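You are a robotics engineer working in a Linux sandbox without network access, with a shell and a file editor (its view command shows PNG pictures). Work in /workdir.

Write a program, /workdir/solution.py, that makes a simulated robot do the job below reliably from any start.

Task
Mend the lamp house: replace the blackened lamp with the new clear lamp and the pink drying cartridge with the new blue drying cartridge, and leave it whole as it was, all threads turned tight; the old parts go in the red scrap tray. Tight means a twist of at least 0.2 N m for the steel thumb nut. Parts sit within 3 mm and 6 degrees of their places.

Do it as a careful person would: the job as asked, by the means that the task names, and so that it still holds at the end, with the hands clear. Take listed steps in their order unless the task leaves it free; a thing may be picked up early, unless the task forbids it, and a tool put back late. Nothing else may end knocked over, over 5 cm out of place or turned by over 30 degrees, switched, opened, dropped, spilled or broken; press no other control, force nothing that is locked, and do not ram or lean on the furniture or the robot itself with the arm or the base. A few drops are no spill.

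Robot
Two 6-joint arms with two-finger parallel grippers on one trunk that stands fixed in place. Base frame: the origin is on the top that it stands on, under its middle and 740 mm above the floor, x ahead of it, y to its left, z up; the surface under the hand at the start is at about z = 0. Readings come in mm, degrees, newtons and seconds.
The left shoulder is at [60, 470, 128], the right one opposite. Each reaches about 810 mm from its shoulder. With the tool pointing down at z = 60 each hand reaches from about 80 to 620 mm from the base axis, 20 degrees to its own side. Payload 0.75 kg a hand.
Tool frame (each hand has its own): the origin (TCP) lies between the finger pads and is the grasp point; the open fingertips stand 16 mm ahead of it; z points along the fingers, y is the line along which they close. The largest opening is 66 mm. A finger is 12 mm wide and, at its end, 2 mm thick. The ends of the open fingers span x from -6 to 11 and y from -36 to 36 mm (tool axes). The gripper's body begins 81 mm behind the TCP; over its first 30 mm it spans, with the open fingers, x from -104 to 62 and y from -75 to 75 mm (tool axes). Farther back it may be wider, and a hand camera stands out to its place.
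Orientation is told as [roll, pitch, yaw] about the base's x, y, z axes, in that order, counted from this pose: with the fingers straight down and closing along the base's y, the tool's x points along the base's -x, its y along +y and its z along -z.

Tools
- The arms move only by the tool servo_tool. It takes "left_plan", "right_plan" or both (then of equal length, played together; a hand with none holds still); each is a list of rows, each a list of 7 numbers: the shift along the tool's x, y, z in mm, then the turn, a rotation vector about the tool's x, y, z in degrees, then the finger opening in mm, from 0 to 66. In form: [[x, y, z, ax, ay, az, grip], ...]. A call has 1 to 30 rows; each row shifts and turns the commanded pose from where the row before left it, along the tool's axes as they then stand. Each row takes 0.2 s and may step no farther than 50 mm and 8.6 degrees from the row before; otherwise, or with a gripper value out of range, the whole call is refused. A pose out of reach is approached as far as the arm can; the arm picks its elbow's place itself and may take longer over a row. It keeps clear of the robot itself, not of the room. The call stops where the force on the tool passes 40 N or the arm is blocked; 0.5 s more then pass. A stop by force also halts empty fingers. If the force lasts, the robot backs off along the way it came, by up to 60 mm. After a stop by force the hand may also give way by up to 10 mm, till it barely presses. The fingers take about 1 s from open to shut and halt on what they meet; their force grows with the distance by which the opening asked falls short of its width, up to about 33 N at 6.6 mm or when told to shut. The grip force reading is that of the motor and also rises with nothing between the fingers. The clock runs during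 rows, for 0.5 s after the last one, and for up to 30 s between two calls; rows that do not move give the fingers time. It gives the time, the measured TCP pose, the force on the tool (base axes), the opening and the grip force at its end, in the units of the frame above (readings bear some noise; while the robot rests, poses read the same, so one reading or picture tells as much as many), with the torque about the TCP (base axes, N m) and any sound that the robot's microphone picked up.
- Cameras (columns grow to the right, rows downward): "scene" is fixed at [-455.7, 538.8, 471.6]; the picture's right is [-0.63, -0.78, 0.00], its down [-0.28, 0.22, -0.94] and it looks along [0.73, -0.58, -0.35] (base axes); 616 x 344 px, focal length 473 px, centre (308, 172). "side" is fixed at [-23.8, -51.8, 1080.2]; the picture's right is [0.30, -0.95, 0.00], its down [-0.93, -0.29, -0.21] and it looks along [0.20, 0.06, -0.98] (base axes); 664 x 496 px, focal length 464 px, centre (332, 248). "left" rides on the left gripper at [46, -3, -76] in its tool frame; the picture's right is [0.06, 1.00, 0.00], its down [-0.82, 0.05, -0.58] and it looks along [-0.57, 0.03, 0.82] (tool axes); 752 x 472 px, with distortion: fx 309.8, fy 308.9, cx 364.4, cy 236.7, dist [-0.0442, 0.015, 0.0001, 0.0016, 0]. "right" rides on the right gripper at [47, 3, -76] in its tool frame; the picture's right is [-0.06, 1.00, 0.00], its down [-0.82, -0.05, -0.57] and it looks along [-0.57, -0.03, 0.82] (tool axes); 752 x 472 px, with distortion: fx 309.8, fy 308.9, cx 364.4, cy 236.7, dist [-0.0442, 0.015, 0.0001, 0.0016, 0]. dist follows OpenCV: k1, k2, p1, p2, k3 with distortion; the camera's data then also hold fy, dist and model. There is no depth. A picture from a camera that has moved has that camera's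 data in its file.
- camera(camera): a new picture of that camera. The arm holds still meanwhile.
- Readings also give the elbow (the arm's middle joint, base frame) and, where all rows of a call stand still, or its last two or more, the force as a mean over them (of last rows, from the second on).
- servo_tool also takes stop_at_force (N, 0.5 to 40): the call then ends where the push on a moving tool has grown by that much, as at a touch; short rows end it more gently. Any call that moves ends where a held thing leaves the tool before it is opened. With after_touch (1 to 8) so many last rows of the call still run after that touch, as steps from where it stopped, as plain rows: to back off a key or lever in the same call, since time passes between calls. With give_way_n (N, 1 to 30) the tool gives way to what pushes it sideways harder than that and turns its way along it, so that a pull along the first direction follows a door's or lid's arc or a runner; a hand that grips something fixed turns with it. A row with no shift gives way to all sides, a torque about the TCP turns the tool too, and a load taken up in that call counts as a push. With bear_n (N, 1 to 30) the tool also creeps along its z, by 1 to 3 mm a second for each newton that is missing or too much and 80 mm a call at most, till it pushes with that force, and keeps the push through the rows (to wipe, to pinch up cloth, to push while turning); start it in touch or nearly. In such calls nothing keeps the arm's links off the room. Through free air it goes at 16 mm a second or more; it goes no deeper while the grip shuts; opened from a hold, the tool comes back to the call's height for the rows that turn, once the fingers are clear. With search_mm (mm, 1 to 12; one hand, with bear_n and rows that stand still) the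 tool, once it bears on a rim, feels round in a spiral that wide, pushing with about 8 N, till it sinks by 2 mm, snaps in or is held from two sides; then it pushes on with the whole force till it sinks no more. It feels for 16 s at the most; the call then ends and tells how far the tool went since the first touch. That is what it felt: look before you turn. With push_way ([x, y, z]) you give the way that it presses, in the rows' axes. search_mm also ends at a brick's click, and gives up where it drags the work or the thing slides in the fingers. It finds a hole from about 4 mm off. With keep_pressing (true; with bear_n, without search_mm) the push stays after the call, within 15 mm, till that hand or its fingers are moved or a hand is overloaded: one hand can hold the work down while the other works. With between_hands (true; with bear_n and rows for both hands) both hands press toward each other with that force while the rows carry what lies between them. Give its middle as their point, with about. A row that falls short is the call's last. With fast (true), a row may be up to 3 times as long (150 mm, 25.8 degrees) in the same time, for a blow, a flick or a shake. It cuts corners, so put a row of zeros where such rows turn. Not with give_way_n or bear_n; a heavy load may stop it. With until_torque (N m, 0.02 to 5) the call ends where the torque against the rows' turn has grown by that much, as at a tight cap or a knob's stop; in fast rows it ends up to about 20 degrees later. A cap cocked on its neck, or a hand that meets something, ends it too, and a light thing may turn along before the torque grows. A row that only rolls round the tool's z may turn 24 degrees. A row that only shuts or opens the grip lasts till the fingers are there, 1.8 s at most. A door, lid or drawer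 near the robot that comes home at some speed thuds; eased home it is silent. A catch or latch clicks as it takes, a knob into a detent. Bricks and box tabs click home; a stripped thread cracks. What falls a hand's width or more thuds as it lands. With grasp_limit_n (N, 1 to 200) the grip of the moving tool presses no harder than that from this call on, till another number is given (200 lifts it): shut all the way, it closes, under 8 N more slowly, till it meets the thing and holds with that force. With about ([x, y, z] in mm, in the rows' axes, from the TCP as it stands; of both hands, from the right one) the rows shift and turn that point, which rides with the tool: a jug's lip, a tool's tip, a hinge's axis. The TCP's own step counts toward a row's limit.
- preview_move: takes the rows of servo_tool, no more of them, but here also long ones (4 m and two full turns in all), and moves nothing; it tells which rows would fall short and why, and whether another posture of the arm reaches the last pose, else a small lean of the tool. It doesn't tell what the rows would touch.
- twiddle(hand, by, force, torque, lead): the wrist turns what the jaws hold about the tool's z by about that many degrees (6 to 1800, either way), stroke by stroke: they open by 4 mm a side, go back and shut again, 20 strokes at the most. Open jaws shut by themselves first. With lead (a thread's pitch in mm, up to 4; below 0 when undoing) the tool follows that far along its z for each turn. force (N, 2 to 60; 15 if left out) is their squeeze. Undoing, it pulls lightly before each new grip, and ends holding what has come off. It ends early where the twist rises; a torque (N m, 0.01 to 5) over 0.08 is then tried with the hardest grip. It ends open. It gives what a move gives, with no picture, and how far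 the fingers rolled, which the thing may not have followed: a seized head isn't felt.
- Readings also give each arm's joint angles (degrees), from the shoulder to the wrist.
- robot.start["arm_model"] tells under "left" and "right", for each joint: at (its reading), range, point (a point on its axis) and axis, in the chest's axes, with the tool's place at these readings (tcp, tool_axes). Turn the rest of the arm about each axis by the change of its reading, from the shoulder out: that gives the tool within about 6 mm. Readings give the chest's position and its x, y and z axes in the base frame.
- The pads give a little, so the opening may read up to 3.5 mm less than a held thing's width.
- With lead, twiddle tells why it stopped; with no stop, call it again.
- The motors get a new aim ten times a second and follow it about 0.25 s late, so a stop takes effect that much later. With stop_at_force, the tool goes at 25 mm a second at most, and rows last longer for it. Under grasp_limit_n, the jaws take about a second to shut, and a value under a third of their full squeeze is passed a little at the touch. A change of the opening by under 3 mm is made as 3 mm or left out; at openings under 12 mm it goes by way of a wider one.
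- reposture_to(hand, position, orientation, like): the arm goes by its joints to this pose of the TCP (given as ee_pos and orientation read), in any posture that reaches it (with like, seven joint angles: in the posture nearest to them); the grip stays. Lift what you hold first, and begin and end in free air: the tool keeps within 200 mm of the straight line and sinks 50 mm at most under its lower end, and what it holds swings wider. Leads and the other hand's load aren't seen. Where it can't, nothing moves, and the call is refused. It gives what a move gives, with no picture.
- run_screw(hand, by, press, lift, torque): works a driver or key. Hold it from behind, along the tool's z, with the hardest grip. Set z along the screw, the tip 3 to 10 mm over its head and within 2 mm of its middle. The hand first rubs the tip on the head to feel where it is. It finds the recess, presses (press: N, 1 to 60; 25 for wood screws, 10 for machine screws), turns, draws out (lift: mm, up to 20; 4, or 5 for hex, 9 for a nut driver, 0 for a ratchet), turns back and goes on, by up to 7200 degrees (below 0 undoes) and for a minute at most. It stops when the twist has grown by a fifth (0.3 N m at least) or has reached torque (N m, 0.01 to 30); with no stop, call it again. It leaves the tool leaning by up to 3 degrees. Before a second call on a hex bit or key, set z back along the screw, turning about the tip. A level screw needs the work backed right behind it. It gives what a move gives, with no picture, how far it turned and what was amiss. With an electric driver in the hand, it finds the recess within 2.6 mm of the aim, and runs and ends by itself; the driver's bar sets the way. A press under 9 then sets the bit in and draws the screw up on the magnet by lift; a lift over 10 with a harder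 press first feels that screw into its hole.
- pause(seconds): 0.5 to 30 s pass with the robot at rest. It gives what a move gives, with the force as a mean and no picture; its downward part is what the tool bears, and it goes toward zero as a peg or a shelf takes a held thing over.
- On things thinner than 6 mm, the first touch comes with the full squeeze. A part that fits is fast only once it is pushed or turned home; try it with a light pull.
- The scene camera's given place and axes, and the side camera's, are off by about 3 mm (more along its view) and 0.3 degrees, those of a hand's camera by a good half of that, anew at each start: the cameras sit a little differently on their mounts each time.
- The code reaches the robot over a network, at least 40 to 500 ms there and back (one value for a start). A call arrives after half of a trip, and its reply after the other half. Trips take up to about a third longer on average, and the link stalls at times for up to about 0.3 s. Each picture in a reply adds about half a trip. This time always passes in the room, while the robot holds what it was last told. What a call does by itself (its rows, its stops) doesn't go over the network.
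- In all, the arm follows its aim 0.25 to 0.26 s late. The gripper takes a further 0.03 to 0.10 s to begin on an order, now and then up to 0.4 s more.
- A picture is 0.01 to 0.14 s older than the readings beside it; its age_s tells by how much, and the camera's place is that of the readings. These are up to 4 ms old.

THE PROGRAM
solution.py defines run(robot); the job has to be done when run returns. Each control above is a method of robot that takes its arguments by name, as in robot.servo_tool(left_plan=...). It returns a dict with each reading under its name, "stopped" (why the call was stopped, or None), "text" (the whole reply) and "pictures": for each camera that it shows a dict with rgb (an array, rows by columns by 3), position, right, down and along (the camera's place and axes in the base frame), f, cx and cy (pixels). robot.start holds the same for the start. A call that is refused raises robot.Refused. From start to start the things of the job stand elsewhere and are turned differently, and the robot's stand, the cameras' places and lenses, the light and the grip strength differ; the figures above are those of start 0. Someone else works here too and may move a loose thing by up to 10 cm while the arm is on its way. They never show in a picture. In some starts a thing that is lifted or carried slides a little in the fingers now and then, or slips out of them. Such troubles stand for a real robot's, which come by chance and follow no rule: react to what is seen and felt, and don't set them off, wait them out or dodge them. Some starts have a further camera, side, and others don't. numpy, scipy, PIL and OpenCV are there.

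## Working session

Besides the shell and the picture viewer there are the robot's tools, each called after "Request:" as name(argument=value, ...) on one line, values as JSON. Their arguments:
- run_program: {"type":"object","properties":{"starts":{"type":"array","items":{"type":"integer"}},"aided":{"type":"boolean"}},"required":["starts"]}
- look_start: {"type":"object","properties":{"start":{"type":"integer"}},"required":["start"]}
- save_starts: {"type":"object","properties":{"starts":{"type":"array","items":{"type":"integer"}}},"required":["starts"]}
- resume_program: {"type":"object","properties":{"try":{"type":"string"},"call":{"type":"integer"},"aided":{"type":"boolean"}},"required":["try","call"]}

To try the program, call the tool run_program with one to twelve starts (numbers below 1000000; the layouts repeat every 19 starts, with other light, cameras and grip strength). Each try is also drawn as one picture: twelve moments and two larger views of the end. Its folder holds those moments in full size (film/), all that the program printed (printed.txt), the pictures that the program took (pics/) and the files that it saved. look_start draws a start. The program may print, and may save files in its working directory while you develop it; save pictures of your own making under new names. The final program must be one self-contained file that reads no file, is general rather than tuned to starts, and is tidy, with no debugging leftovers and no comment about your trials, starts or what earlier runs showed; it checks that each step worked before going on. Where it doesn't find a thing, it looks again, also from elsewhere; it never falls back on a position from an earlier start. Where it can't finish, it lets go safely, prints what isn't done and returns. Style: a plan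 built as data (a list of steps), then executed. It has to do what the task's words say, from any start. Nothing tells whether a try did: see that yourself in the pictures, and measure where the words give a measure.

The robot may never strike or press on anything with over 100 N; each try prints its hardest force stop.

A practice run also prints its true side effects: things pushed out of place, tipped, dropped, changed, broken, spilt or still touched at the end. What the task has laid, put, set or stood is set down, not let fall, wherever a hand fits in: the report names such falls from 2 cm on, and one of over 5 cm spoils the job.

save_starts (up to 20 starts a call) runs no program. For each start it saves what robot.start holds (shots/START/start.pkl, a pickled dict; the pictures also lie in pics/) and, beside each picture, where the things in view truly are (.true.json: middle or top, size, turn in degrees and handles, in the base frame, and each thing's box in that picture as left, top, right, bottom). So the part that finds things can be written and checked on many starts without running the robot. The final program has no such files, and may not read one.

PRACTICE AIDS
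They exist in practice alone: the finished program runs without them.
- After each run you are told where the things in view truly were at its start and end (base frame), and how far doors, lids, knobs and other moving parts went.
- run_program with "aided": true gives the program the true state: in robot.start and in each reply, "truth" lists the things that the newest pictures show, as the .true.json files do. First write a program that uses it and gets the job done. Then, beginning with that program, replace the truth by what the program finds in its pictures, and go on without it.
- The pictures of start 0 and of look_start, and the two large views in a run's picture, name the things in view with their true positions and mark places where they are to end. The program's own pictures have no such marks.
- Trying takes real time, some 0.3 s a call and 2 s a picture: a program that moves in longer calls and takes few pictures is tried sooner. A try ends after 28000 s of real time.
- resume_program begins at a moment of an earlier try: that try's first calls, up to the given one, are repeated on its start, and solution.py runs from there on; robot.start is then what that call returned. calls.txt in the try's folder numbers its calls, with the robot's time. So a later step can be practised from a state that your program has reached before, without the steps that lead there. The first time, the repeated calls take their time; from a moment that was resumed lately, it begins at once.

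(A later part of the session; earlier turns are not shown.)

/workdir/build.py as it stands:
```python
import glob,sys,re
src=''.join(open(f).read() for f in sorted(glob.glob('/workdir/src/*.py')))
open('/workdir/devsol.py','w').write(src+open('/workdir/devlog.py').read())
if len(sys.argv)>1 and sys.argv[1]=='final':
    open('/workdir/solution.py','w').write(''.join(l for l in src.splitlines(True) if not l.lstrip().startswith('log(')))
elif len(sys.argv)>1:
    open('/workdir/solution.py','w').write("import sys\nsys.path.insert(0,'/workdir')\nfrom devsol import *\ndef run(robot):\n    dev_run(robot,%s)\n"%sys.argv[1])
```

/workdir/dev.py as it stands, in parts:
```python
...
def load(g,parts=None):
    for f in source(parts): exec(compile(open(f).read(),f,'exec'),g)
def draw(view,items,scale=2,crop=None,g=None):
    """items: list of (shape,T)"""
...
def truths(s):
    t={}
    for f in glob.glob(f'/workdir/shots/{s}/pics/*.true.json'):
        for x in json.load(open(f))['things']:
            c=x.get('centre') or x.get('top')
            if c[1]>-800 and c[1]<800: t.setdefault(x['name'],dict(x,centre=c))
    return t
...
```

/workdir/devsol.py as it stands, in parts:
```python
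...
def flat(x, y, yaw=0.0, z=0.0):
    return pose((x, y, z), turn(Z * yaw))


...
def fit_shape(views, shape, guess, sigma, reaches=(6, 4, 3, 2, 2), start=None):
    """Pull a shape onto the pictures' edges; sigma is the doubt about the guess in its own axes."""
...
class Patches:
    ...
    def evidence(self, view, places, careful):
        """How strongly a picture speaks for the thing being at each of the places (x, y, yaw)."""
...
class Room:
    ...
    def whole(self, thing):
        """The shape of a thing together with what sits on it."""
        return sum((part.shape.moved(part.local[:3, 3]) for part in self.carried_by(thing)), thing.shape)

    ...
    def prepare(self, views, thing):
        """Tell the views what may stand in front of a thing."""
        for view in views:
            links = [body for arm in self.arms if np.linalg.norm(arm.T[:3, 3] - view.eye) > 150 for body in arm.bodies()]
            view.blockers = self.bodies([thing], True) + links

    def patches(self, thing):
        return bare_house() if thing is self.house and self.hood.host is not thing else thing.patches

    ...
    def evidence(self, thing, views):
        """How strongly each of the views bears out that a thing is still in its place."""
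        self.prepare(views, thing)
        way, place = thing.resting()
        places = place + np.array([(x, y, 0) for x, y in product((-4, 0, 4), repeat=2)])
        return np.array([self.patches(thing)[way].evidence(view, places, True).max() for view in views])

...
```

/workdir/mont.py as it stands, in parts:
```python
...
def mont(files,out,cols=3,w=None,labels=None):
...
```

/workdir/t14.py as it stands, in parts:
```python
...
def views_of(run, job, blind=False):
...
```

```bash
cd /workdir; cat t14.py; cat wc.py; cat st.py; cat lg.sh; cat ov.py; cat mont.py; cat ed.py; head -60 runs/060_start115/log.txt | cut -c1-220
```

```text
"""offline survey on the overview pictures of a run: t14.py RUNDIR [blind]"""
from st import *
import dev, time, resource
def views_of(run, job, blind=False):
    arms={a.side:a for a in job.arms}; out=[]
    n=int(re.search(r'\[\d+\|(\d+)\] STEP 2',open(run+'/log.txt').read()).group(1))
    for f in sorted(glob.glob(run+'/pics/*.png')):
        k,cam=os.path.basename(f)[:-4].split('_')
        if not 7<int(k)<=n or (blind and cam=='side'): continue
        v=View(dev.load_pic(f))
        if cam in arms:
            a=arms[cam]; q=a.kin.angles(v.T@inv(a.told_mount)); T=a.kin.forward(a.kin.bent(q,a.errors)); v.T=T@a.mount
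            for hull in finger_hulls(66): v.hide(carry(T,hull),3)
        out.append(v)
    return out
if __name__=='__main__':
    run=glob.glob('runs/%s*'%sys.argv[1])[0]; job=load(run[5:],'step2'); room=job.room
    views=views_of(run,job,len(sys.argv)>2); LOG['echo']=False
    was={t:(t.T if t.known else None) for t in room.things[:6]}
    for t in (room.leaflet,room.holder,room.new_cartridge,room.new_lamp): t.put(None)
    out=[]
    for t in (room.leaflet,room.holder,room.new_cartridge,room.new_lamp):
        t0=time.process_time(); ok=room.search(t,views)
        d=None if not ok or was[t] is None else np.linalg.norm(t.middle-carry(was[t],(t.low+t.high)/2))
        out.append('%s %s %.0fs'%(t.name[:5],'%.0f'%d if d is not None else ('new' if ok else '??'),time.process_time()-t0))
    print(run,len(views),' | '.join(out),'MB',resource.getrusage(0).ru_maxrss//1024)
import sys,glob,re,numpy as np
sys.path.insert(0,'/workdir'); import dev
names=['leaflet','red scrap tray','lamp house base','spares holder','blue drying cartridge','clear lamp']
EXTRA={6:{'leaflet':(-201,-124,86)},7:{'leaflet':(-316,-19,94),'red scrap tray':(70,240,90),'spares holder':(-80,240,90)}}
for d in sorted(glob.glob('runs/%s_*'%sys.argv[1])):
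    s=int(d.split('start')[1])%19; tr={k:(*(v.get('centre') or v.get('top'))[:2],v['yaw']) for k,v in dev.truths(s).items()}; tr.update(EXTRA.get(s,{}))
    if 'red scrap tray' not in tr: tr['red scrap tray']=tr['lamp scrap']
    txt=open(d+'/log.txt').read()
    for l in re.findall('WORLD (.*)',txt):
        out=[]
        for n,m in zip(names,re.findall(r'\[([^]]*)\]|(\?)',l)):
            if m[1]: out.append(n[:5]+' ?'); continue
            p=np.array(m[0].split(),float); t=tr.get(n)
            out.append('%s %d/%d'%(n[:5],np.hypot(*(p[:2]-t[:2])),(p[2]-t[2]+45)%90-45) if t else n[:5]+str(p))
        print(d[9:],' | '.join(out),'hitches',txt.count('HITCH'))
from devsol import *
import glob,sys
def load(run,name):
    f=sorted(glob.glob('/workdir/runs/%s*/state_*_%s.pkl'%(run,name)),key=lambda f:int(f.split('state_')[1].split('_')[0]))[-1]
    n,first,job=pickle.load(open(f,'rb'))
    class R: start = pickle.load(open('/workdir/shots/0/start.pkl', 'rb'))
    new = Mender(R)
    for a, b in [(job, new), (job.eyes, new.eyes), (job.room, new.room), *zip(job.arms, new.arms), *zip(job.room.things, new.room.things)]:
        for k, v in b.__dict__.items():
            if k not in a.__dict__ or k in ('shape', 'grasps', 'patches', 'spots', 'fixed', 'rests', 'width') and not isinstance(a, Arm): setattr(a, k, v)
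    LOG['echo']=True
    return job
# lg.sh [run] [width] [from line pattern]: log without routine refits
d=${1:-$(ls -d runs/* | tail -1)}; [ -d "$d" ] || d=$(ls -d runs/$d*)
grep -v "refit .* fit 0.[6-9]\|refit .* fit 1.00\| miss " $d/log.txt | sed 's/array//; s/  */ /g' | cut -c1-${2:-160}
"""ov.py run pic[:k] ... -> v/a.png overlays (yellow guess, red fit); also importable: case(run,pic)"""
from devsol import *
import dev, glob, sys
from mont import mont
def records(run):
    out=[]
    with open(run+'/fits.pkl','rb') as f:
        try:
            while True: out.append(pickle.load(f))
        except EOFError: return out
class R: start = pickle.load(open('/workdir/shots/0/start.pkl', 'rb'))
def restore(run,rec):
    job=Mender(R); arms={a.side:a for a in job.arms}
    st=sorted(glob.glob(run+'/state_*.pkl'))
    if st:
        old=pickle.load(open(st[0],'rb'))[2]
        for a,b in zip(job.arms,old.arms): a.kin=b.kin
    for side,(read,err,mount,w) in rec['arms'].items():
        a=arms[side]; a.read,a.errors,a.mount,a.width=read,err,mount,w
    for t,(local,host,floor) in zip(job.room.things,rec['things']):
        t.put(local, job.room.house if host=='house' else arms.get(host)); t.floor=floor
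    f=[g for g in glob.glob('%s/pics/%s_*.png'%(run,rec['pic']))][0]; arm=arms[f.split('_')[-1][:-4]]
    view=View(dev.load_pic(f)); view.T=arm.T@arm.mount
    for hull in finger_hulls(arm.width): view.hide(carry(arm.T,hull),3)
    thing=min([t for t in job.room.things if t.name==rec['name'] and t.known],key=lambda t:gap(t.T,rec['guess'])[0])
    return job,arm,view,thing
if __name__=='__main__':
    run=glob.glob('runs/%s*'%sys.argv[1])[0]; recs=records(run); ims=[]; labels=[]
    for p in sys.argv[2:]:
        p,_,k=p.partition(':'); rec=[r for r in recs if int(r['pic'])==int(p)][int(k or -1)]
        job,arm,view,thing=restore(run,rec)
        if rec['tag']=='refit': job.room.prepare([view],thing)
        sh=job.room.whole(thing)
        ims.append(dev.draw(view,[(sh,rec['fit']),(sh,rec['guess'])][:int(os.environ.get('N',1))],scale=float(os.environ.get('S',1)))); labels.append(p+' '+rec['name'])
    mont(ims,'v/a.png',min(len(ims),2),labels=labels)
import sys
from PIL import Image, ImageDraw
def mont(files,out,cols=3,w=None,labels=None):
    ims=[Image.open(f).convert('RGB') if isinstance(f,str) else f for f in files]
    if w: ims=[i.resize((w,int(i.height*w/i.width)),Image.LANCZOS) for i in ims]
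    W=max(i.width for i in ims);H=max(i.height for i in ims)
    rows=(len(ims)+cols-1)//cols
    M=Image.new('RGB',(W*cols,H*rows))
    d=ImageDraw.Draw(M)
    for k,i in enumerate(ims):
        M.paste(i,((k%cols)*W,(k//cols)*H))
        l=labels[k] if labels else (files[k][-28:] if isinstance(files[k],str) else str(k))
        d.text(((k%cols)*W+3,(k//cols)*H+3),l,fill=(255,255,0))
    M.save(out)
if __name__=='__main__':
    mont(sys.argv[4:],sys.argv[1],int(sys.argv[2]),int(sys.argv[3]) or None)
def sub(p,a,b,n=1):
    p='/workdir/src/'+[f for f in __import__('os').listdir('/workdir/src') if f.startswith(p)][0]
    s=open(p).read(); assert a in s,(p,a); open(p,'w').write(s.replace(a,b) if n==0 else s.replace(a,b,n))
def cut(p,a,b,new):
    p='/workdir/src/'+[f for f in __import__('os').listdir('/workdir/src') if f.startswith(p)][0]
    s=open(p).read(); i=s.index(a); j=s.index(b,i) if b else len(s); open(p,'w').write(s[:i]+new+s[j:])
[0|] STEP 0 raise the hands cpu 0 wall 0
[5|003] short 8.52 [3.7 0.7 3.6]
[6|007] STEP 1 find the things cpu 0 wall 7
[7|008] errors [0. 0. 0. 0. 0. 0. 0. 0.] [0. 0. 0. 0. 0. 0. 0. 0.]
[10|012] search tray 0 [  73.5 -230.3   92.9] 0.55
[10|012] search lamp house 0 [173.3 118.5 157. ] 0.50
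[10|012] sight left lamp house fit 0.96/603 [-3.3 -1.8  0.2] [-1.1  2.1 -0.1] @[174.4 117.    0.2]
[10|012] errors [-0.2  0.  -0.   2.5 -0.6  0.2  0.  -0. ] [ 0.  0. -0. -0.  0. -0. -0.  0.]
[13|016] search tray 0 [ 100.8 -231.6   90.4] 0.43
[13|016] sight left lamp house fit 0.78/301 [-2.  -0.1 -3.3] [ 0.1  0.4 -0.2] @[193.4 118.8  -3.3]
[13|016] errors [-0.1 -0.  -0.4  2.1 -0.4  0.2  0.1 -0.1] [ 0. -0.  0.  0. -0. -0. -0.  0.]
[17|021] search tray 0 [365.2 172.3 127.1] 0.27
[17|021] sight left lamp house fit 0.89/635 [2.9 0.8 0.7] [-0.2 -1.  -0.2] @[195.9 116.4   0.7]
[17|021] errors [-0.1  0.7 -0.8  1.8 -0.3  0.4 -0.2 -0. ] [ 0.  0.  0. -0. -0.  0.  0.  0.]
[21|026] search tray 0 [  89.3 -249.5   85.3] 0.80
[21|026] sight left tray fit 0.90/174 [3.  0.3 3.3] [ 0.  -1.1  0.5] @[  87.7 -240.6    3.4]
[21|026] errors [-0.1  0.7 -0.8  1.8 -0.3  0.4 -0.1 -0. ] [-0.  0. -0.  0.  0.  0. -0. -0.]
[21|026] sight left lamp house fit 1.00/36 [1.9 2.2 0.2] [-0.  0.  0.] @[194.2 116.3   0.2]
[23|026] short 7.86 [-4.8 -6.8 -6.9]
[25|032] sight right tray fit 1.00/169 [-4.  18.7 -4.1] [-0.2  1.7 -1.5] @[  68.5 -247.1   -4.1]
[25|032] errors [-1.1  0.7 -0.8  1.8 -0.3  0.5 -0.1 -0. ] [-0.4 -0.8 -0.6  0.1 -0.1 -1.1 -0.1 -0. ]
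[25|032] sight right lamp house fit 0.83/493 [ 3.4  1.9 10.8] [0.6 0.4 0.3] @[189.5 113.2  10.8]
[25|032] errors [-1.1  0.8 -0.9  1.8 -0.3  0.4 -0.1 -0. ] [ 0.2  0.1 -0.5 -0.2 -0.1 -0.9  0.  -0. ]
[28|036] sight right tray fit 0.92/134 [ 8.4  3.4 -0.4] [ 0.  -0.3  0.5] @[  71.1 -235.6   -0.4]
[28|036] errors [-0.4  0.6 -0.7  1.8 -0.4  0.5 -0.1 -0. ] [-0.5  1.2 -2.2 -0.2  0.3 -2.2  0.1 -0.2]
[28|036] sight right lamp house fit 0.85/288 [-0.2 -2.2  4.1] [0.4 0.4 0.9] @[188.6 112.6   4.1]
[28|036] errors [-0.5  0.5 -0.6  1.8 -0.4  0.5 -0.1 -0. ] [ 0.   1.3 -2.2 -0.6  0.4 -1.7  0.  -0.2]
[32|041] sight right tray fit 0.90/212 [ 4.7 -2.   5.2] [-0.  -1.2  0.5] @[  83.3 -237.5    5.2]
[32|041] errors [-0.5  0.5 -0.6  1.7 -0.4  0.5 -0.  -0. ] [ 0.2  0.9 -0.8 -0.6 -0.5 -1.3 -0.4  0.1]
[32|041] sight right lamp house fit 0.00/0 [0. 0. 0.] [0. 0. 0.] @[188.4 114.8   0. ]
[36|046] sight right tray fit 0.90/131 [-1.6 -1.  -1.1] [-0.2 -0.7  0.2] @[  81.7 -242.4   -1.1]
[36|046] errors [-0.5  0.4 -0.5  1.7 -0.4  0.5 -0.  -0. ] [ 0.2  1.2 -1.2 -0.6 -0.3 -1.4 -0.4  0.1]
[36|046] sight right lamp house fit 0.83/89 [ 0.6 -1.4  1.8] [-0.3 -0.3  0.2] @[188.8 113.5   1.8]
[36|046] errors [-0.5  0.4 -0.5  1.7 -0.4  0.5 -0.  -0. ] [ 0.2  1.2 -1.2 -0.6 -0.4 -1.4 -0.4  0.1]
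[36|046] search leaflet 0 [-60.2 448.    4.4] 1.76
[36|046] search holder 0 [ 229.5 -242.3   91.1] 3.84
[36|046] search blue cartridge 1 [ 61.4 -76.9 112.1] 4.35
[36|046] search clear lamp 1 [158.  -95.3  77. ] 3.56
[36|046] WORLD leafl [-60. 448.   4.] tray [  81. -241.   90.] lamp  [189. 115. -24.] holde [ 233. -240.  -90.] blue  [ 61. -77. 112.] clear [158. -95.  77.]
[36|046] STEP 2 calibrate the left arm cpu 45 wall 271
[40|051] sight left lamp house fit 0.79/449 [ 0.9 -0.9  1.4] [-0.5  0.2 -0. ] @[189.3 113.8   1.4]
[40|051] errors [-0.7  0.1 -0.3  1.9 -0.6  0.4  0.1  0.2] [ 0.2  1.2 -1.2 -0.6 -0.3 -1.4 -0.4  0.1]
[43|055] sight left holder fit 1.00/321 [-0.6 -1.6  0.2] [ 1.1 -0.2 -0.4] @[ 231.2 -239.2    0.2]
[43|055] errors [-0.7 -0.  -0.3  1.9 -0.6  0.4  0.2  0.2] [ 0.2  1.2 -1.2 -0.6 -0.3 -1.4 -0.4  0.1]
[46|059] sight left lamp house fit 0.73/413 [ 0.9 -0.8  1.4] [-0.2  0.1 -0.1] @[189.3 114.    1.4]
[46|059] errors [-0.7 -0.1  0.   1.9 -0.7  0.4  0.1  0.1] [ 0.2  1.2 -1.3 -0.6 -0.3 -1.4 -0.4  0.1]
[49|062] sight left lamp house fit 0.86/441 [-0.8 -0.8  0.2] [-0.4  0.2 -0.2] @[187.9 115.    0.2]
[49|062] errors [-0.6  0.  -0.   1.9 -0.7  0.4  0.1  0. ] [ 0.2  1.2 -1.2 -0.6 -0.3 -1.4 -0.4  0.1]
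[52|066] sight left holder fit 0.97/310 [-0.5  0.2  0.5] [ 0.1 -0.1  0.1] @[ 231.1 -237.6    0.5]
[52|066] errors [-0.6 -0.  -0.   1.9 -0.7  0.4  0.1  0. ] [ 0.2  1.2 -1.2 -0.6 -0.3 -1.4 -0.4  0.1]
[52|066] STEP 3 calibrate the right arm cpu 49 wall 317
[57|072] sight right holder fit 1.00/248 [0.3 3.3 3. ] [-0.3 -0.4  0. ] @[ 234.3 -238.     3. ]
[57|072] errors [-0.5  0.2 -0.2  1.8 -0.7  0.5  0.1  0.1] [ 0.1  1.3 -0.9 -0.6 -0.6 -1.3 -0.7  0.1]
[60|076] sight right tray fit 0.91/179 [ 4.1 -1.9  1.5] [1.6 0.6 0.5] @[  83.6 -236.6    1.5]
[60|076] errors [-0.6  0.3 -0.3  1.9 -0.6  0.4  0.   0.1] [ 0.4  0.2 -0.  -0.7 -1.  -1.  -0.2 -0.1]
[63|079] sight right holder fit 1.00/247 [0.7 0.6 0.6] [0.8 0.3 0.2] @[ 232.5 -239.6    0.6]
[63|079] errors [-0.6  0.4 -0.3  1.9 -0.6  0.4 -0.   0.1] [ 0.4  0.4 -0.1 -0.7 -1.  -1.1 -0.3 -0. ]
[66|083] sight right holder fit 1.00/317 [-0.3  0.3  0.8] [ 0.9 -0.2 -0. ] @[ 232.3 -239.     0.8]
[66|083] errors [-0.6  0.4 -0.3  1.9 -0.6  0.4 -0.   0.1] [ 0.4  0.2 -0.1 -0.7 -1.  -1.1 -0.2  0.1]
[69|086] sight right holder fit 1.00/309 [0.9 0.3 0.1] [0.5 0.2 0.2] @[ 232.3 -240.2    0.1]
```

```bash
cd /workdir; ls runs/060_start115 | head -40; ls runs/060_start115/pics | head -40; head -50 runs/060_start108/log.txt | cut -c1-220; df -h /workdir | tail -1
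```

```text
calls.txt
film
film.png
fits.pkl
log.txt
pics
printed.txt
solution.py
state_0_step0.pkl
state_154_step6.pkl
state_36_step2.pkl
state_52_step3.pkl
state_656_end.pkl
state_69_step4.pkl
state_69_step5.pkl
state_6_step1.pkl
000_left.json
000_left.png
000_right.json
000_right.png
000_scene.json
000_scene.png
000_side.json
000_side.png
003_left.json
003_left.png
007_right.json
007_right.png
008_scene.json
008_scene.png
012_left.json
012_left.png
016_left.json
016_left.png
021_left.json
021_left.png
026_left.json
026_left.png
032_right.json
032_right.png
036_right.json
036_right.png
041_right.json
041_right.png
046_right.json
046_right.png
051_left.json
051_left.png
055_left.json
055_left.png
059_left.json
059_left.png
062_left.json
062_left.png
066_left.json
066_left.png
[0|] STEP 0 raise the hands cpu 0 wall 0
[6|007] STEP 1 find the things cpu 0 wall 8
[7|009] errors [0. 0. 0. 0. 0. 0. 0. 0.] [0. 0. 0. 0. 0. 0. 0. 0.]
[10|013] search tray 0 [ 104.2 -287.3   97.6] 0.68
[10|013] search lamp house 0 [175.9 -25.2 112.3] 0.83
[10|013] sight left lamp house fit 0.84/544 [5.3 3.5 1.4] [ 1.5 -3.4  0.9] @[180.1 -24.3   1.4]
[10|013] errors [ 0.1 -0.3 -0.1 -1.5  3.8  0.1 -0.  -0. ] [-0.  0. -0.  0. -0. -0.  0. -0.]
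[13|017] search tray 0 [  70.7 -281.1  166.5] 0.39
[13|017] sight left lamp house fit 0.78/42 [16.9 -9.6 15.3] [ 0.8  0.4 -1.3] @[152.1 -15.2  15.3]
[17|022] search tray 0 None 0.00
[17|022] sight left lamp house fit 0.80/260 [-3.3  3.7 -0.7] [-0.2 -1.5 -0.5] @[157.8   8.3  -0.7]
[17|022] errors [ 0.3  1.3 -2.1 -1.6  4.7  2.2 -0.2 -0.1] [-0.  0.  0. -0.  0.  0. -0. -0.]
[21|027] search tray 0 [  70.2 -220.7   90.9] 0.83
[21|027] sight left tray fit 0.89/191 [19.9  0.1 -0.8] [0.2 1.8 0.1] @[  70.6 -240.6   -0.8]
[21|027] errors [ 0.2  1.3 -2.2 -1.6  4.3  1.9 -0.1 -0.1] [-0. -0.  0. -0. -0. -0.  0.  0.]
[21|027] sight left lamp house fit 1.00/112 [ 0.9 -0.1 -6.5] [ 0.3 -4.4  0.1] @[155.5  -2.5  -6.5]
[21|027] errors [ 0.3  1.  -1.8 -1.5  4.2  2.2 -0.1 -0.1] [ 0. -0. -0. -0. -0. -0.  0. -0.]
[22|027] short 7.03 [ 3.5 -0.5  3.4]
[25|033] sight right tray fit 0.97/166 [16.9 28.1 -5.1] [ 3.8 -3.2  1.2] @[  98.9 -261.9   -5.1]
[25|033] errors [ 0.5  1.  -1.7 -1.5  4.2  2.2 -0.1 -0.1] [-0.7 -0.6 -0.3  3.8 -0.2  1.5 -0.1 -0. ]
[25|033] sight right lamp house fit 0.87/567 [-6.6  1.3  0.9] [-0.8  1.7  0.1] @[155.5   7.1   0.9]
[25|033] errors [ 0.9  0.9 -1.7 -1.4  4.   2.4 -0.1 -0.1] [ 0.2 -0.5 -0.5  2.3  0.1  1.6 -0.  -0. ]
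[28|037] sight right tray fit 0.92/125 [-1.  -8.  -3.3] [ 1.2 -0.7  0.5] @[  70.7 -247.3   -3.3]
[28|037] errors [ 0.8  0.1 -0.6 -1.5  3.8  2.7 -0.1 -0. ] [ 0.5  0.4 -1.6  2.5  0.5  2.2  0.  -0.2]
[28|037] sight right lamp house fit 0.85/17 [-8.4 -9.4 11.6] [-0.4 -1.3 -1.1] @[146.9   9.9  11.6]
[32|042] sight right tray fit 0.90/212 [-0.6  8.8  6.4] [0.6 0.5 0.6] @[  83.9 -242.5    6.4]
[32|042] errors [ 1.2  0.  -0.5 -1.6  3.9  2.6 -0.1 -0. ] [-1.2 -0.  -0.1  3.9 -1.   0.9 -0.3  0.1]
[32|042] sight right lamp house fit 0.82/221 [-2.2  2.1  0.8] [-0.3  1.  -0.7] @[162.4   9.1   0.8]
[32|042] errors [ 1.2 -0.1 -0.4 -1.5  3.8  2.7 -0.1 -0. ] [-0.8  0.5 -0.3  3.6 -0.9  1.2 -0.6  0.1]
[36|047] sight right tray fit 0.90/132 [-0.3  0.7 -2.1] [-0.3  0.4  0.1] @[  80.9 -240.2   -2.1]
[36|047] errors [ 1.3 -0.2 -0.3 -1.6  3.8  2.7 -0.1 -0. ] [-0.7  0.8 -0.7  3.6 -0.7  1.3 -0.6  0.1]
[36|047] sight right lamp house fit 0.68/69 [-2.9  7.7 -5.4] [ 3.5 -0.3 -0.1] @[167.4  12.6  -5.4]
[36|047] errors [ 1.3 -0.5  0.1 -1.6  3.8  2.8 -0.  -0. ] [-0.9  1.1 -1.1  3.8 -0.5  1.2 -0.5  0.1]
[36|047] search leaflet 0 [400.3  62.6 281.2] 3.30
[36|047] search holder 0 [ 228.4 -189.1   90.6] 3.25
[36|047] search blue cartridge 1 [ 384.3 -558.8  313.5] 1.68
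[36|047] search clear lamp 1 [ 172.6 -193.9   63.6] 2.83
[36|047] WORLD leafl [401.  64. -80.] tray [  79. -238.  -89.] lamp  [161.   9. -72.] holde [ 228. -189.  -89.] blue  [ 384. -559.  -47.] clear [ 173. -194.   64.]
[36|047] STEP 2 calibrate the left arm cpu 39 wall 252
[38|047] short 7.40 [-3.6  8.8 -3.4]
[40|053] sight left lamp house fit 0.86/515 [ 0.9 -1.6  3.3] [-0.1 -0.  -0.1] @[159.6   7.6   3.3]
[40|053] errors [ 1.5 -1.3  0.4 -1.6  3.3  3.1  0.5  0.2] [-1.   1.  -1.   3.8 -0.6  1.2 -0.5  0.1]
[43|056] sight left holder fit 0.56/154 [-5.3  1.5  0.2] [-0.4  0.1  0.4] @[ 229.9 -183.9    0.2]
[43|056] errors [ 1.5 -1.3  0.4 -1.6  3.3  3.1  0.5  0.2] [-1.   1.  -1.   3.8 -0.6  1.2 -0.5  0.1]
[46|060] sight left lamp house fit 0.76/430 [ 1.2 -2.2  1.3] [-0.1 -0.   0.1] @[160.    6.7   1.3]
[46|060] errors [ 1.6 -1.2  0.5 -1.6  3.1  3.3  0.4  0.2] [-1.1  0.9 -0.8  3.8 -0.6  1.2 -0.5  0.1]
[49|064] sight left lamp house fit 0.90/546 [ 0.3  1.4 -0.4] [ 0.2 -0.1  0.1] @[163.7   7.9  -0.4]
[49|064] errors [ 1.5 -1.1  0.4 -1.6  3.2  3.1  0.4  0.1] [-1.   0.8 -0.7  3.8 -0.6  1.2 -0.5  0.1]
[52|067] sight left lamp house fit 0.74/402 [-0.2 -1.2  0.6] [0.1 0.  0. ] @[160.8   7.2   0.6]
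[52|067] errors [ 1.6 -1.   0.4 -1.6  3.1  3.1  0.3  0.1] [-1.1  0.7 -0.6  3.8 -0.7  1.1 -0.5  0.1]
/dev/vda        252G  9.7G   72G  12% /
```

```bash
cd /workdir; cat dev.py; python3 build.py; cat > t17.py <<'E'
"""draw the surveyed world on the overview pictures: t17.py RUN [step]"""
from t14 import *
from mont import mont
run=glob.glob('runs/%s*'%sys.argv[1])[0]; job=load(run[5:],sys.argv[2] if len(sys.argv)>2 else 'step2'); room=job.room
views=views_of(run,job)
ims=[dev.draw(v,[(room.whole(t),t.T) for t in room.things[:6] if t.known],scale=0.8) for v in views]
mont(ims,'v/a.png',3)
E
python3 t17.py 060_start115
```

```text
import json,pickle,glob,sys,os
import numpy as np, cv2
from PIL import Image
def load_pic(path):
    d=json.load(open(path[:-4]+'.json')); d['rgb']=np.array(Image.open(path).convert('RGB')); return d
def source(parts=None):
    fs=sorted(glob.glob('/workdir/src/*.py'))
    if parts: fs=[f for f in fs if os.path.basename(f)[0] in parts]
    return fs
def load(g,parts=None):
    for f in source(parts): exec(compile(open(f).read(),f,'exec'),g)
def draw(view,items,scale=2,crop=None,g=None):
    """items: list of (shape,T)"""
    im=cv2.resize(view.rgb,None,fx=scale,fy=scale,interpolation=cv2.INTER_CUBIC)
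    if view.hidden.any():
        cs,_=cv2.findContours(cv2.resize(view.hidden,None,fx=scale,fy=scale,interpolation=cv2.INTER_NEAREST),cv2.RETR_LIST,cv2.CHAIN_APPROX_SIMPLE)
        cv2.drawContours(im,cs,-1,(0,160,255),1)
    for k,(shape,T) in enumerate(items):
        _,at,n,t=shape.edges(view,T)
        for a in at:
            q=(a+0.5)*scale-0.5
            cv2.circle(im,(int(round(q[0])),int(round(q[1]))),1,[(255,0,0),(255,255,0),(0,255,255),(255,0,255)][k%4],-1)
    im=Image.fromarray(im)
    return im.crop([int(c*scale) for c in crop]) if crop else im
from mont import mont
def bundle(g,make,p,obs,sig,reaches=(6,4,3,2,2),psig=None,verbose=True):
    """obs: list of dict(view,T,guess,group,arg). make(p,arg)->shape. Poses shared per group."""
    from scipy.spatial import cKDTree
    p=np.array(p,float); p0=p.copy(); n=len(p); psig=np.ones(n)*3 if psig is None else np.array(psig,float)
    groups=sorted({o['group'] for o in obs},key=str); gi={k:i for i,k in enumerate(groups)}
    Ts={o['group']:o['T'] for o in obs}; G={o['group']:o.get('guess',o['T']) for o in obs}
    for reach in reaches:
        N=np.zeros((n+6*len(groups),)*2); b=np.zeros(len(N)); allm=[]
        for o in obs:
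            v=o['view'];T=Ts[o['group']]
            _,at,nr,tones=make(p,o.get('arg')).edges(v,T)
            off,st=g['nearest_edges'](v,at,nr,tones,reach); goal=at+nr*off[:,None]
            def res(pp,TT):
                _,a2,n2,t2=make(pp,o.get('arg')).edges(v,TT)
                _,i=cKDTree(np.c_[a2,n2*20,t2*50]).query(np.c_[at,nr*20,tones*50])
                return ((a2[i]-at)*n2[i]).sum(1)
            m=-off; J=[res(p+.02*e*min(1,psig@e),T)/(.02*min(1,psig@e)) for e in np.eye(n)]+[res(p,g['nudged'](T,.01*e))/.01 for e in np.eye(6)]
            J=np.array(J).T; w=np.clip((st-4)/16,0,1)/(1+(m/(.4*reach))**2)**2*(np.abs(J*np.r_[np.minimum(psig,1),np.ones(6)]).max(1)<40)
            idx=np.r_[np.arange(n),n+6*gi[o['group']]+np.arange(6)]
            N[np.ix_(idx,idx)]+=J.T@(J*w[:,None]); b[idx]+=J.T@(w*m); allm.append(np.abs(m)<1)
        N[:n,:n]+=np.diag(1/psig**2); b[:n]+=(p-p0)/psig**2
        for k in groups:
            D=g['inv'](G[k])@Ts[k]; d=np.r_[D[:3,3],g['turn_of'](D[:3,:3])]; i=n+6*gi[k]+np.arange(6)
            N[i,i]+=1/np.square(sig); b[i]+=d/np.square(sig)
        x=-np.linalg.solve(N,b); p+=x[:n]
        for k in groups: Ts[k]=g['nudged'](Ts[k],x[n+6*gi[k]:n+6*gi[k]+6])
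        if verbose: print(reach,p.round(2),np.concatenate(allm).mean().round(2))
    print('sd',np.sqrt(np.diag(np.linalg.inv(N)))[:n].round(2))
    return p,Ts
def shot(s,cam): return load_pic(f'/workdir/shots/{s}/pics/000_{cam}.png')
def truths(s):
    t={}
    for f in glob.glob(f'/workdir/shots/{s}/pics/*.true.json'):
        for x in json.load(open(f))['things']:
            c=x.get('centre') or x.get('top')
            if c[1]>-800 and c[1]<800: t.setdefault(x['name'],dict(x,centre=c))
    return t
def wire(view,segs,im=None,scale=2,col=(255,0,0)):
    if im is None: im=cv2.resize(view.rgb,None,fx=scale,fy=scale,interpolation=cv2.INTER_CUBIC)
    for a,b in segs:
        p=(view.project(np.linspace(a,b,8))+.5)*scale-.5
        cv2.polylines(im,[np.round(p).astype(np.int32)],False,col,1)
    return im
```

View /workdir/v/a.png

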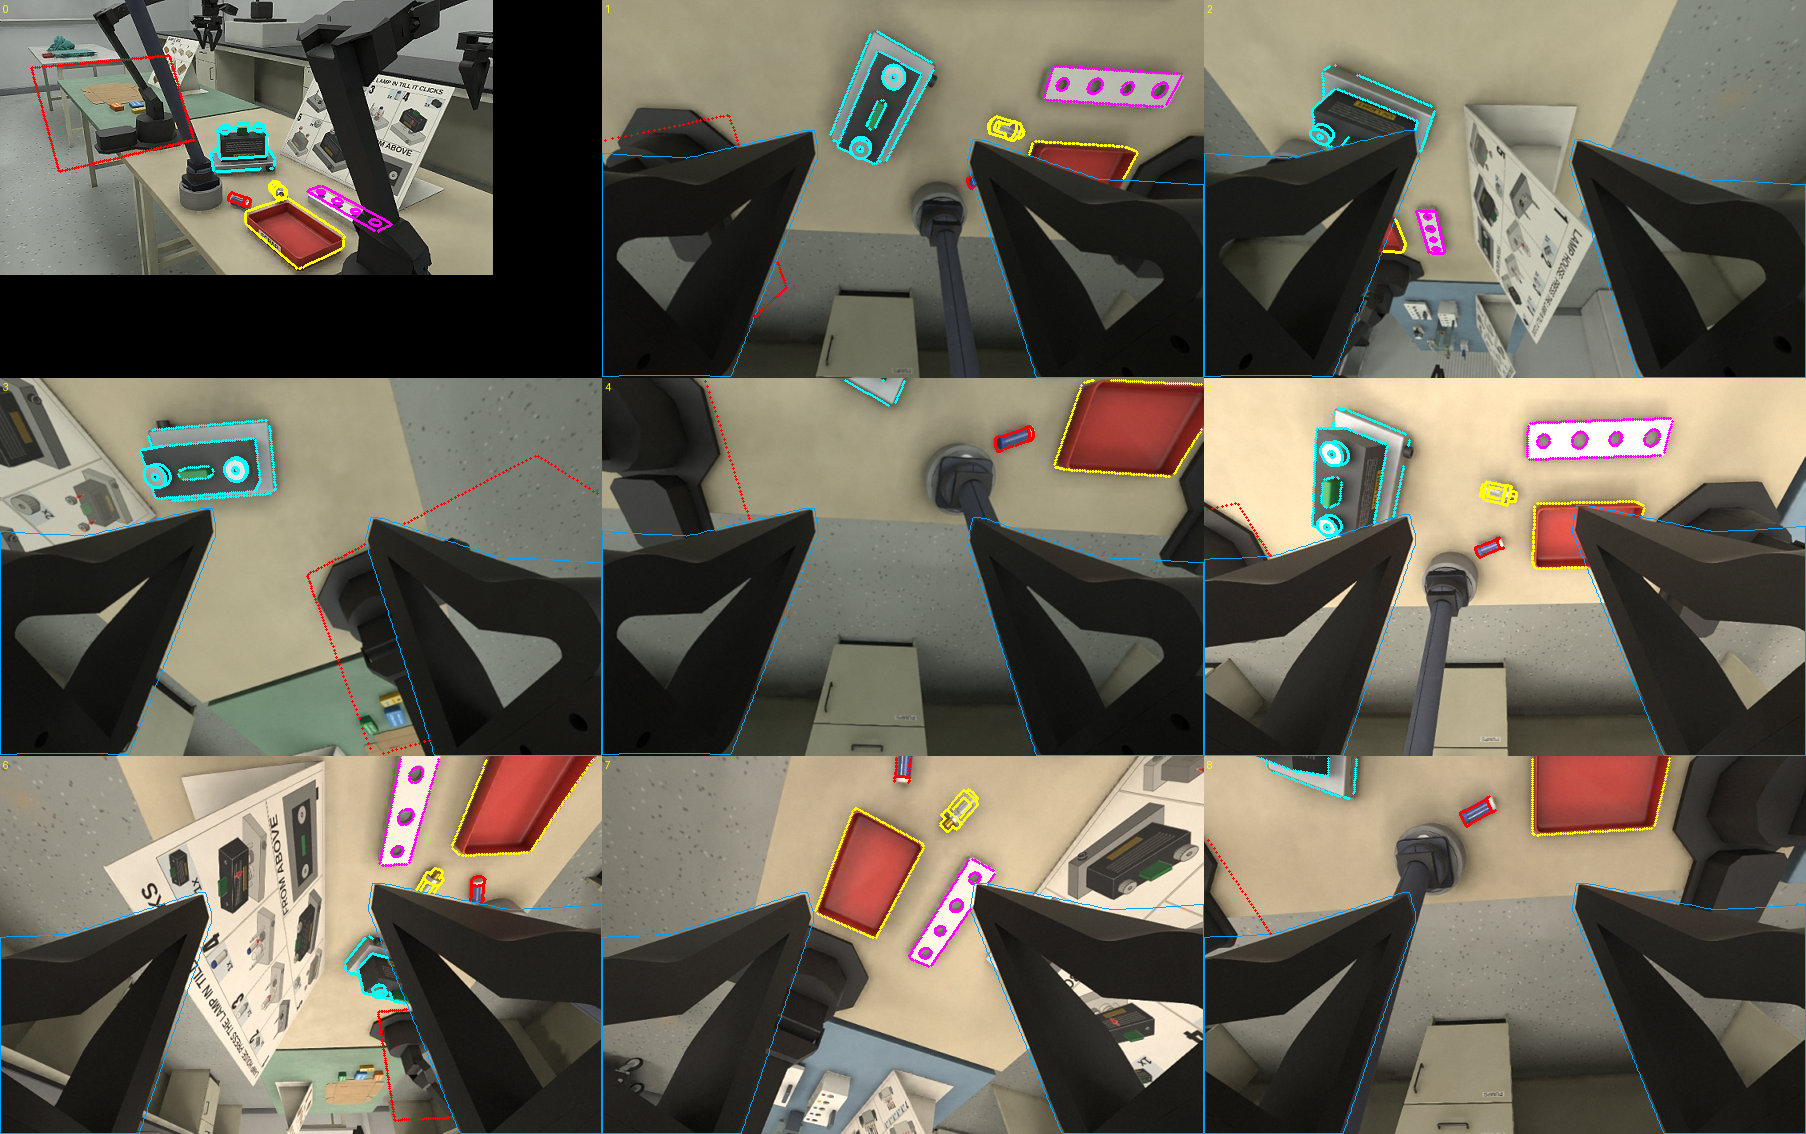

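```bash
cd /workdir; python3 t17.py 060_start108
```

```text
(no output)
```

View /workdir/v/a.png

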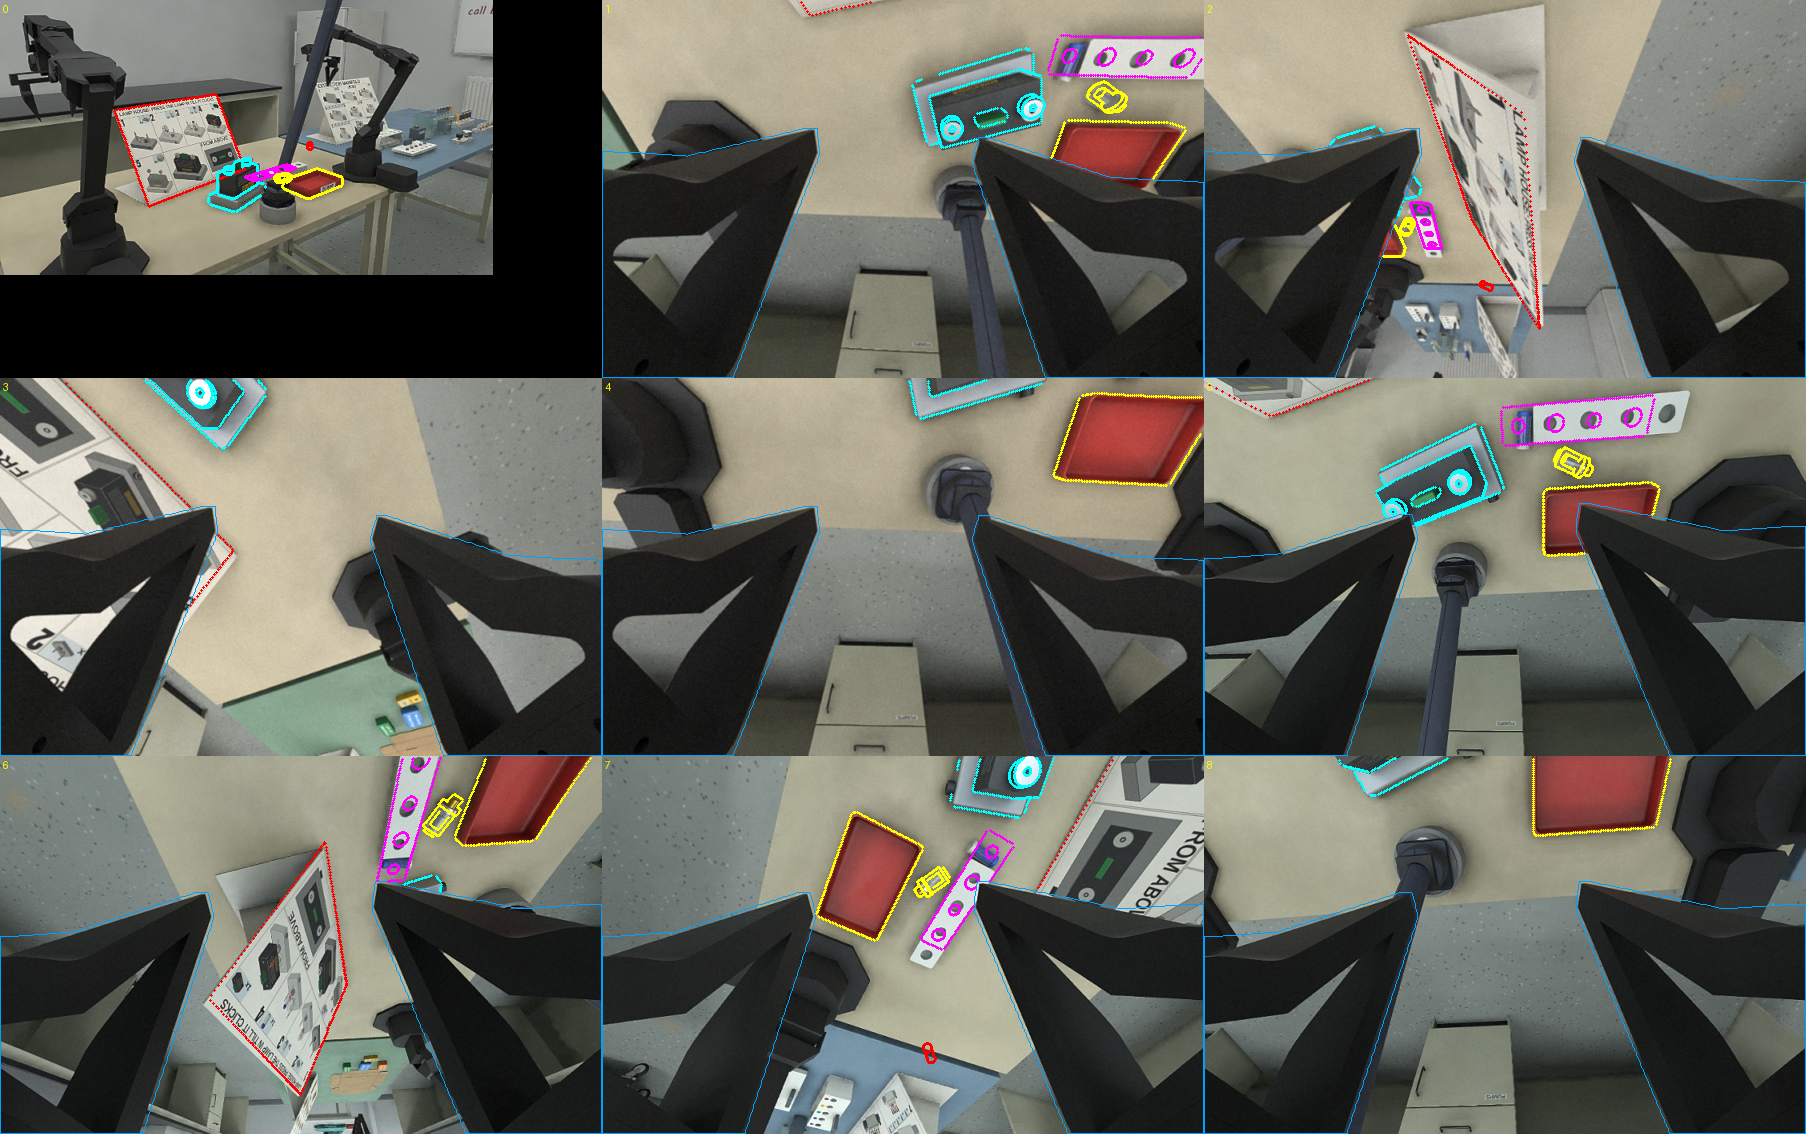

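```bash
cd /workdir; cat > t18.py <<'E'
from t14 import *
for name,idx,places in (('060_start108',3,[(228.4,-189.1,90.6),(230,-240,90),(229,-238,91)]),('060_start115',0,[(-60.2,448,4.4),(437,-71,-90),(437,-71,-80),(437,-71,-100)])):
    run='runs/'+name; job=load(name,'step2'); room=job.room; views=views_of(run,job); t=room.things[idx]
    for o in (room.leaflet,room.holder,room.new_cartridge,room.new_lamp):
        if room.things.index(o)>=idx: o.put(None)
    room.prepare(views,t)
    P=np.array(places,float)
    print(np.array([t.patches[0].evidence(v,P,True) for v in views]).T.round(2).tolist())
    for p in P:
        T=flat(*p)@t.rests[0]
        sigma = (8, 6, 3, 0.05, 2, 3) if t is room.leaflet else (8, 8, 0.1, 0.05, 0.05, 4)
        f=fit_shape(views,t.shape,T,sigma); print(p,fmt(f),(f.T@inv(t.rests[0]))[:3,3])
print({k:v for k,v in dev.truths(1).items() if k=='leaflet'})
E
python3 t18.py; for r in 055 056 060; do python3 wc.py $r | awk '{print $1,$2,$3,$8,$9,$10,$11,$12,$13,$14,$15,$16,$17,$18,$19}' | uniq | awk 'NR%2==1'; done
```

```text
[[0.08, 0.59, 0.42, 0.0, 0.0, 0.62, 0.6, 0.68, 0.0], [-0.08, 0.53, 0.56, 0.0, 0.0, 0.61, 0.54, 0.49, 0.0], [-0.25, 0.49, 0.62, 0.0, 0.0, 0.68, 0.54, 0.51, 0.0]]
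[ 228.4 -189.1   90.6] fit 0.43/714 [ 228.8 -181.4   -0.1]
[ 230. -240.   90.] fit 0.47/742 [ 229.9 -235.2   -0. ]
[ 229. -238.   91.] fit 0.46/733 [ 229.9 -235.1   -0. ]
[[0.22, 0.17, 0.0, 0.41, 0.3, 0.23, 0.28, 0.0, 0.15], [0.35, 0.13, 0.42, 0.17, 0.0, 0.06, 0.18, 0.34, 0.0], [0.31, 0.16, 0.35, 0.22, 0.0, 0.08, 0.17, 0.29, 0.0], [0.32, 0.07, 0.22, 0.11, 0.0, 0.08, -0.04, 0.33, 0.0]]
[-60.2 448.    4.4] fit 0.14/64 [-65.2 448.8   4.4]
[437. -71. -90.] fit 0.63/439 [438.7 -62.8  -1.9]
[437. -71. -80.] fit 0.28/206 [435.2 -61.   -3.1]
[ 437.  -71. -100.] fit 0.22/162 [436.3 -71.7  -1.5]
{'leaflet': {'name': 'leaflet', 'centre': [437.0, -71.0, 133.0], 'size': [420.0, 193.0, 265.0], 'yaw': -88.0, 'tilt': 0, 'foot_top_z': [0.0, 265.0], 'box': [306, 0, 597, 216]}}
start45 leafl 6/-1 | lamp 5/0 | spare 5/0 | blue 5/5 | clear 4/1
start58 leafl 2/0 | lamp 7/0 | spare 2/0 | blue 1/1 | clear 1/9
start68 leafl 1/-2 | lamp 4/-1 | spare 7/-2 | blue 11/-2 | clear 5/6
start71 leafl 4/0 | lamp 4/0 | spare 6/0 | blue 4/-3 | clear 1/-11
start74 leafl 4/-1 | lamp 8/-1 | spare 2/-1 | blue 0/0 | clear 1/7
start76 leafl 1/0 | lamp 3/0 | spare 3/0 | blue 3/-1 | clear 0/9
start78 leafl 4/0 | lamp 8/0 | spare 4/0 | blue 2/-6 | clear 5/-3
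start79 leafl 2/0 | lamp 2/-1 | spare 5/0 | blue 3/0 | clear 1/-14
start81 leafl 1/-1 | lamp 3/1 | spare 3/0 | blue 3/2 | clear 7/21
start82 leafl 6/0 | lamp 12/1 | spare 11/1 | blue 3/-4 | clear 6/-15
start84 leafl 7/0 | lamp 7/0 | spare 2/0 | blue 1/7 | clear 1/10
start86 leafl 6/0 | lamp 8/0 | spare 5/0 | blue 5/0 | clear 5/-12
start61 leafl 2/0 | lamp 8/-1 | spare 2/-1 | blue 4/-7 | clear 3/-14
start66 leafl 3/0 | lamp 8/-1 | spare 2/0 | blue 2/-7 | clear 1/10
start69 leafl 3/0 | lamp 1/0 | spare 5/0 | blue 8/-8 | clear 5/13
start70 leafl 6/0 | lamp 5/1 | spare 5/1 | blue 5/9 | clear 5/14
start72 leafl 2/0 | lamp 5/-2 | spare 6/-1 | blue 4/8 | clear 7/-13
start73 leafl 1/1 | lamp 5/0 | spare 2/0 | blue 1/2 | clear 5/9
start75 leafl 5/0 | lamp 4/0 | spare 2/0 | blue 6/5 | clear 3/14
start77 leafl 3/0 | lamp 7/0 | spare 2/0 | blue 1/1 | clear 2/13
start80 leafl 7/-1 | lamp 10/-1 | spare 2/-1 | blue 3/2 | clear 6/-9
start83 leafl 5/-1 | lamp 5/0 | spare 0/0 | blue 1/-2 | clear 3/4
start85 leafl 4/0 | lamp 10/-1 | spare 1/-1 | blue 2/-3 | clear 2/4
start87 leafl 5/-1 | lamp 2/-1 | spare 8/0 | blue 5/-12 | clear 1/-1
start100 leafl 8/0 | lamp 3/1 | spare 7/1 | blue 4/6 | clear 8/13
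start101 leafl 10/2 | lamp 13/1 | spare 13/1 | blue 6/5 | clear 15/-10
start102 leafl 6/-2 | lamp 6/0 | spare 3/1 | blue 3/5 | clear 2/6
start103 leafl 5/0 | lamp 7/0 | spare 3/0 | blue 2/3 | clear 1/8
start105 leafl 5/1 | lamp 7/0 | spare 5/0 | blue 2/-1 | clear 5/-11
start106 leafl 10/-1 | lamp 2/-1 | spare 8/0 | blue 1/-1 | clear 4/22
start107 leafl 6/0 | lamp 2/0 | spare 6/0 | blue 9/3 | clear 5/15
start108 leafl 5/0 | lamp 6/1 | spare 56/1 | blue 461/-42 | clear 2/5
start112 leafl 5/-1 | lamp 8/-1 | spare 1/-1 | blue 4/-3 | clear 3/12
start115 leafl 718/2 | lamp 7/0 | spare 2/0 | blue 2/0 | clear 1/14
start123 leafl 7/-1 | lamp 11/-1 | spare 3/-1 | blue 6/6 | clear 5/5
start99 leafl 9/-1 | lamp 10/-1 | spare 3/0 | blue 5/0 | clear 5/-4
```

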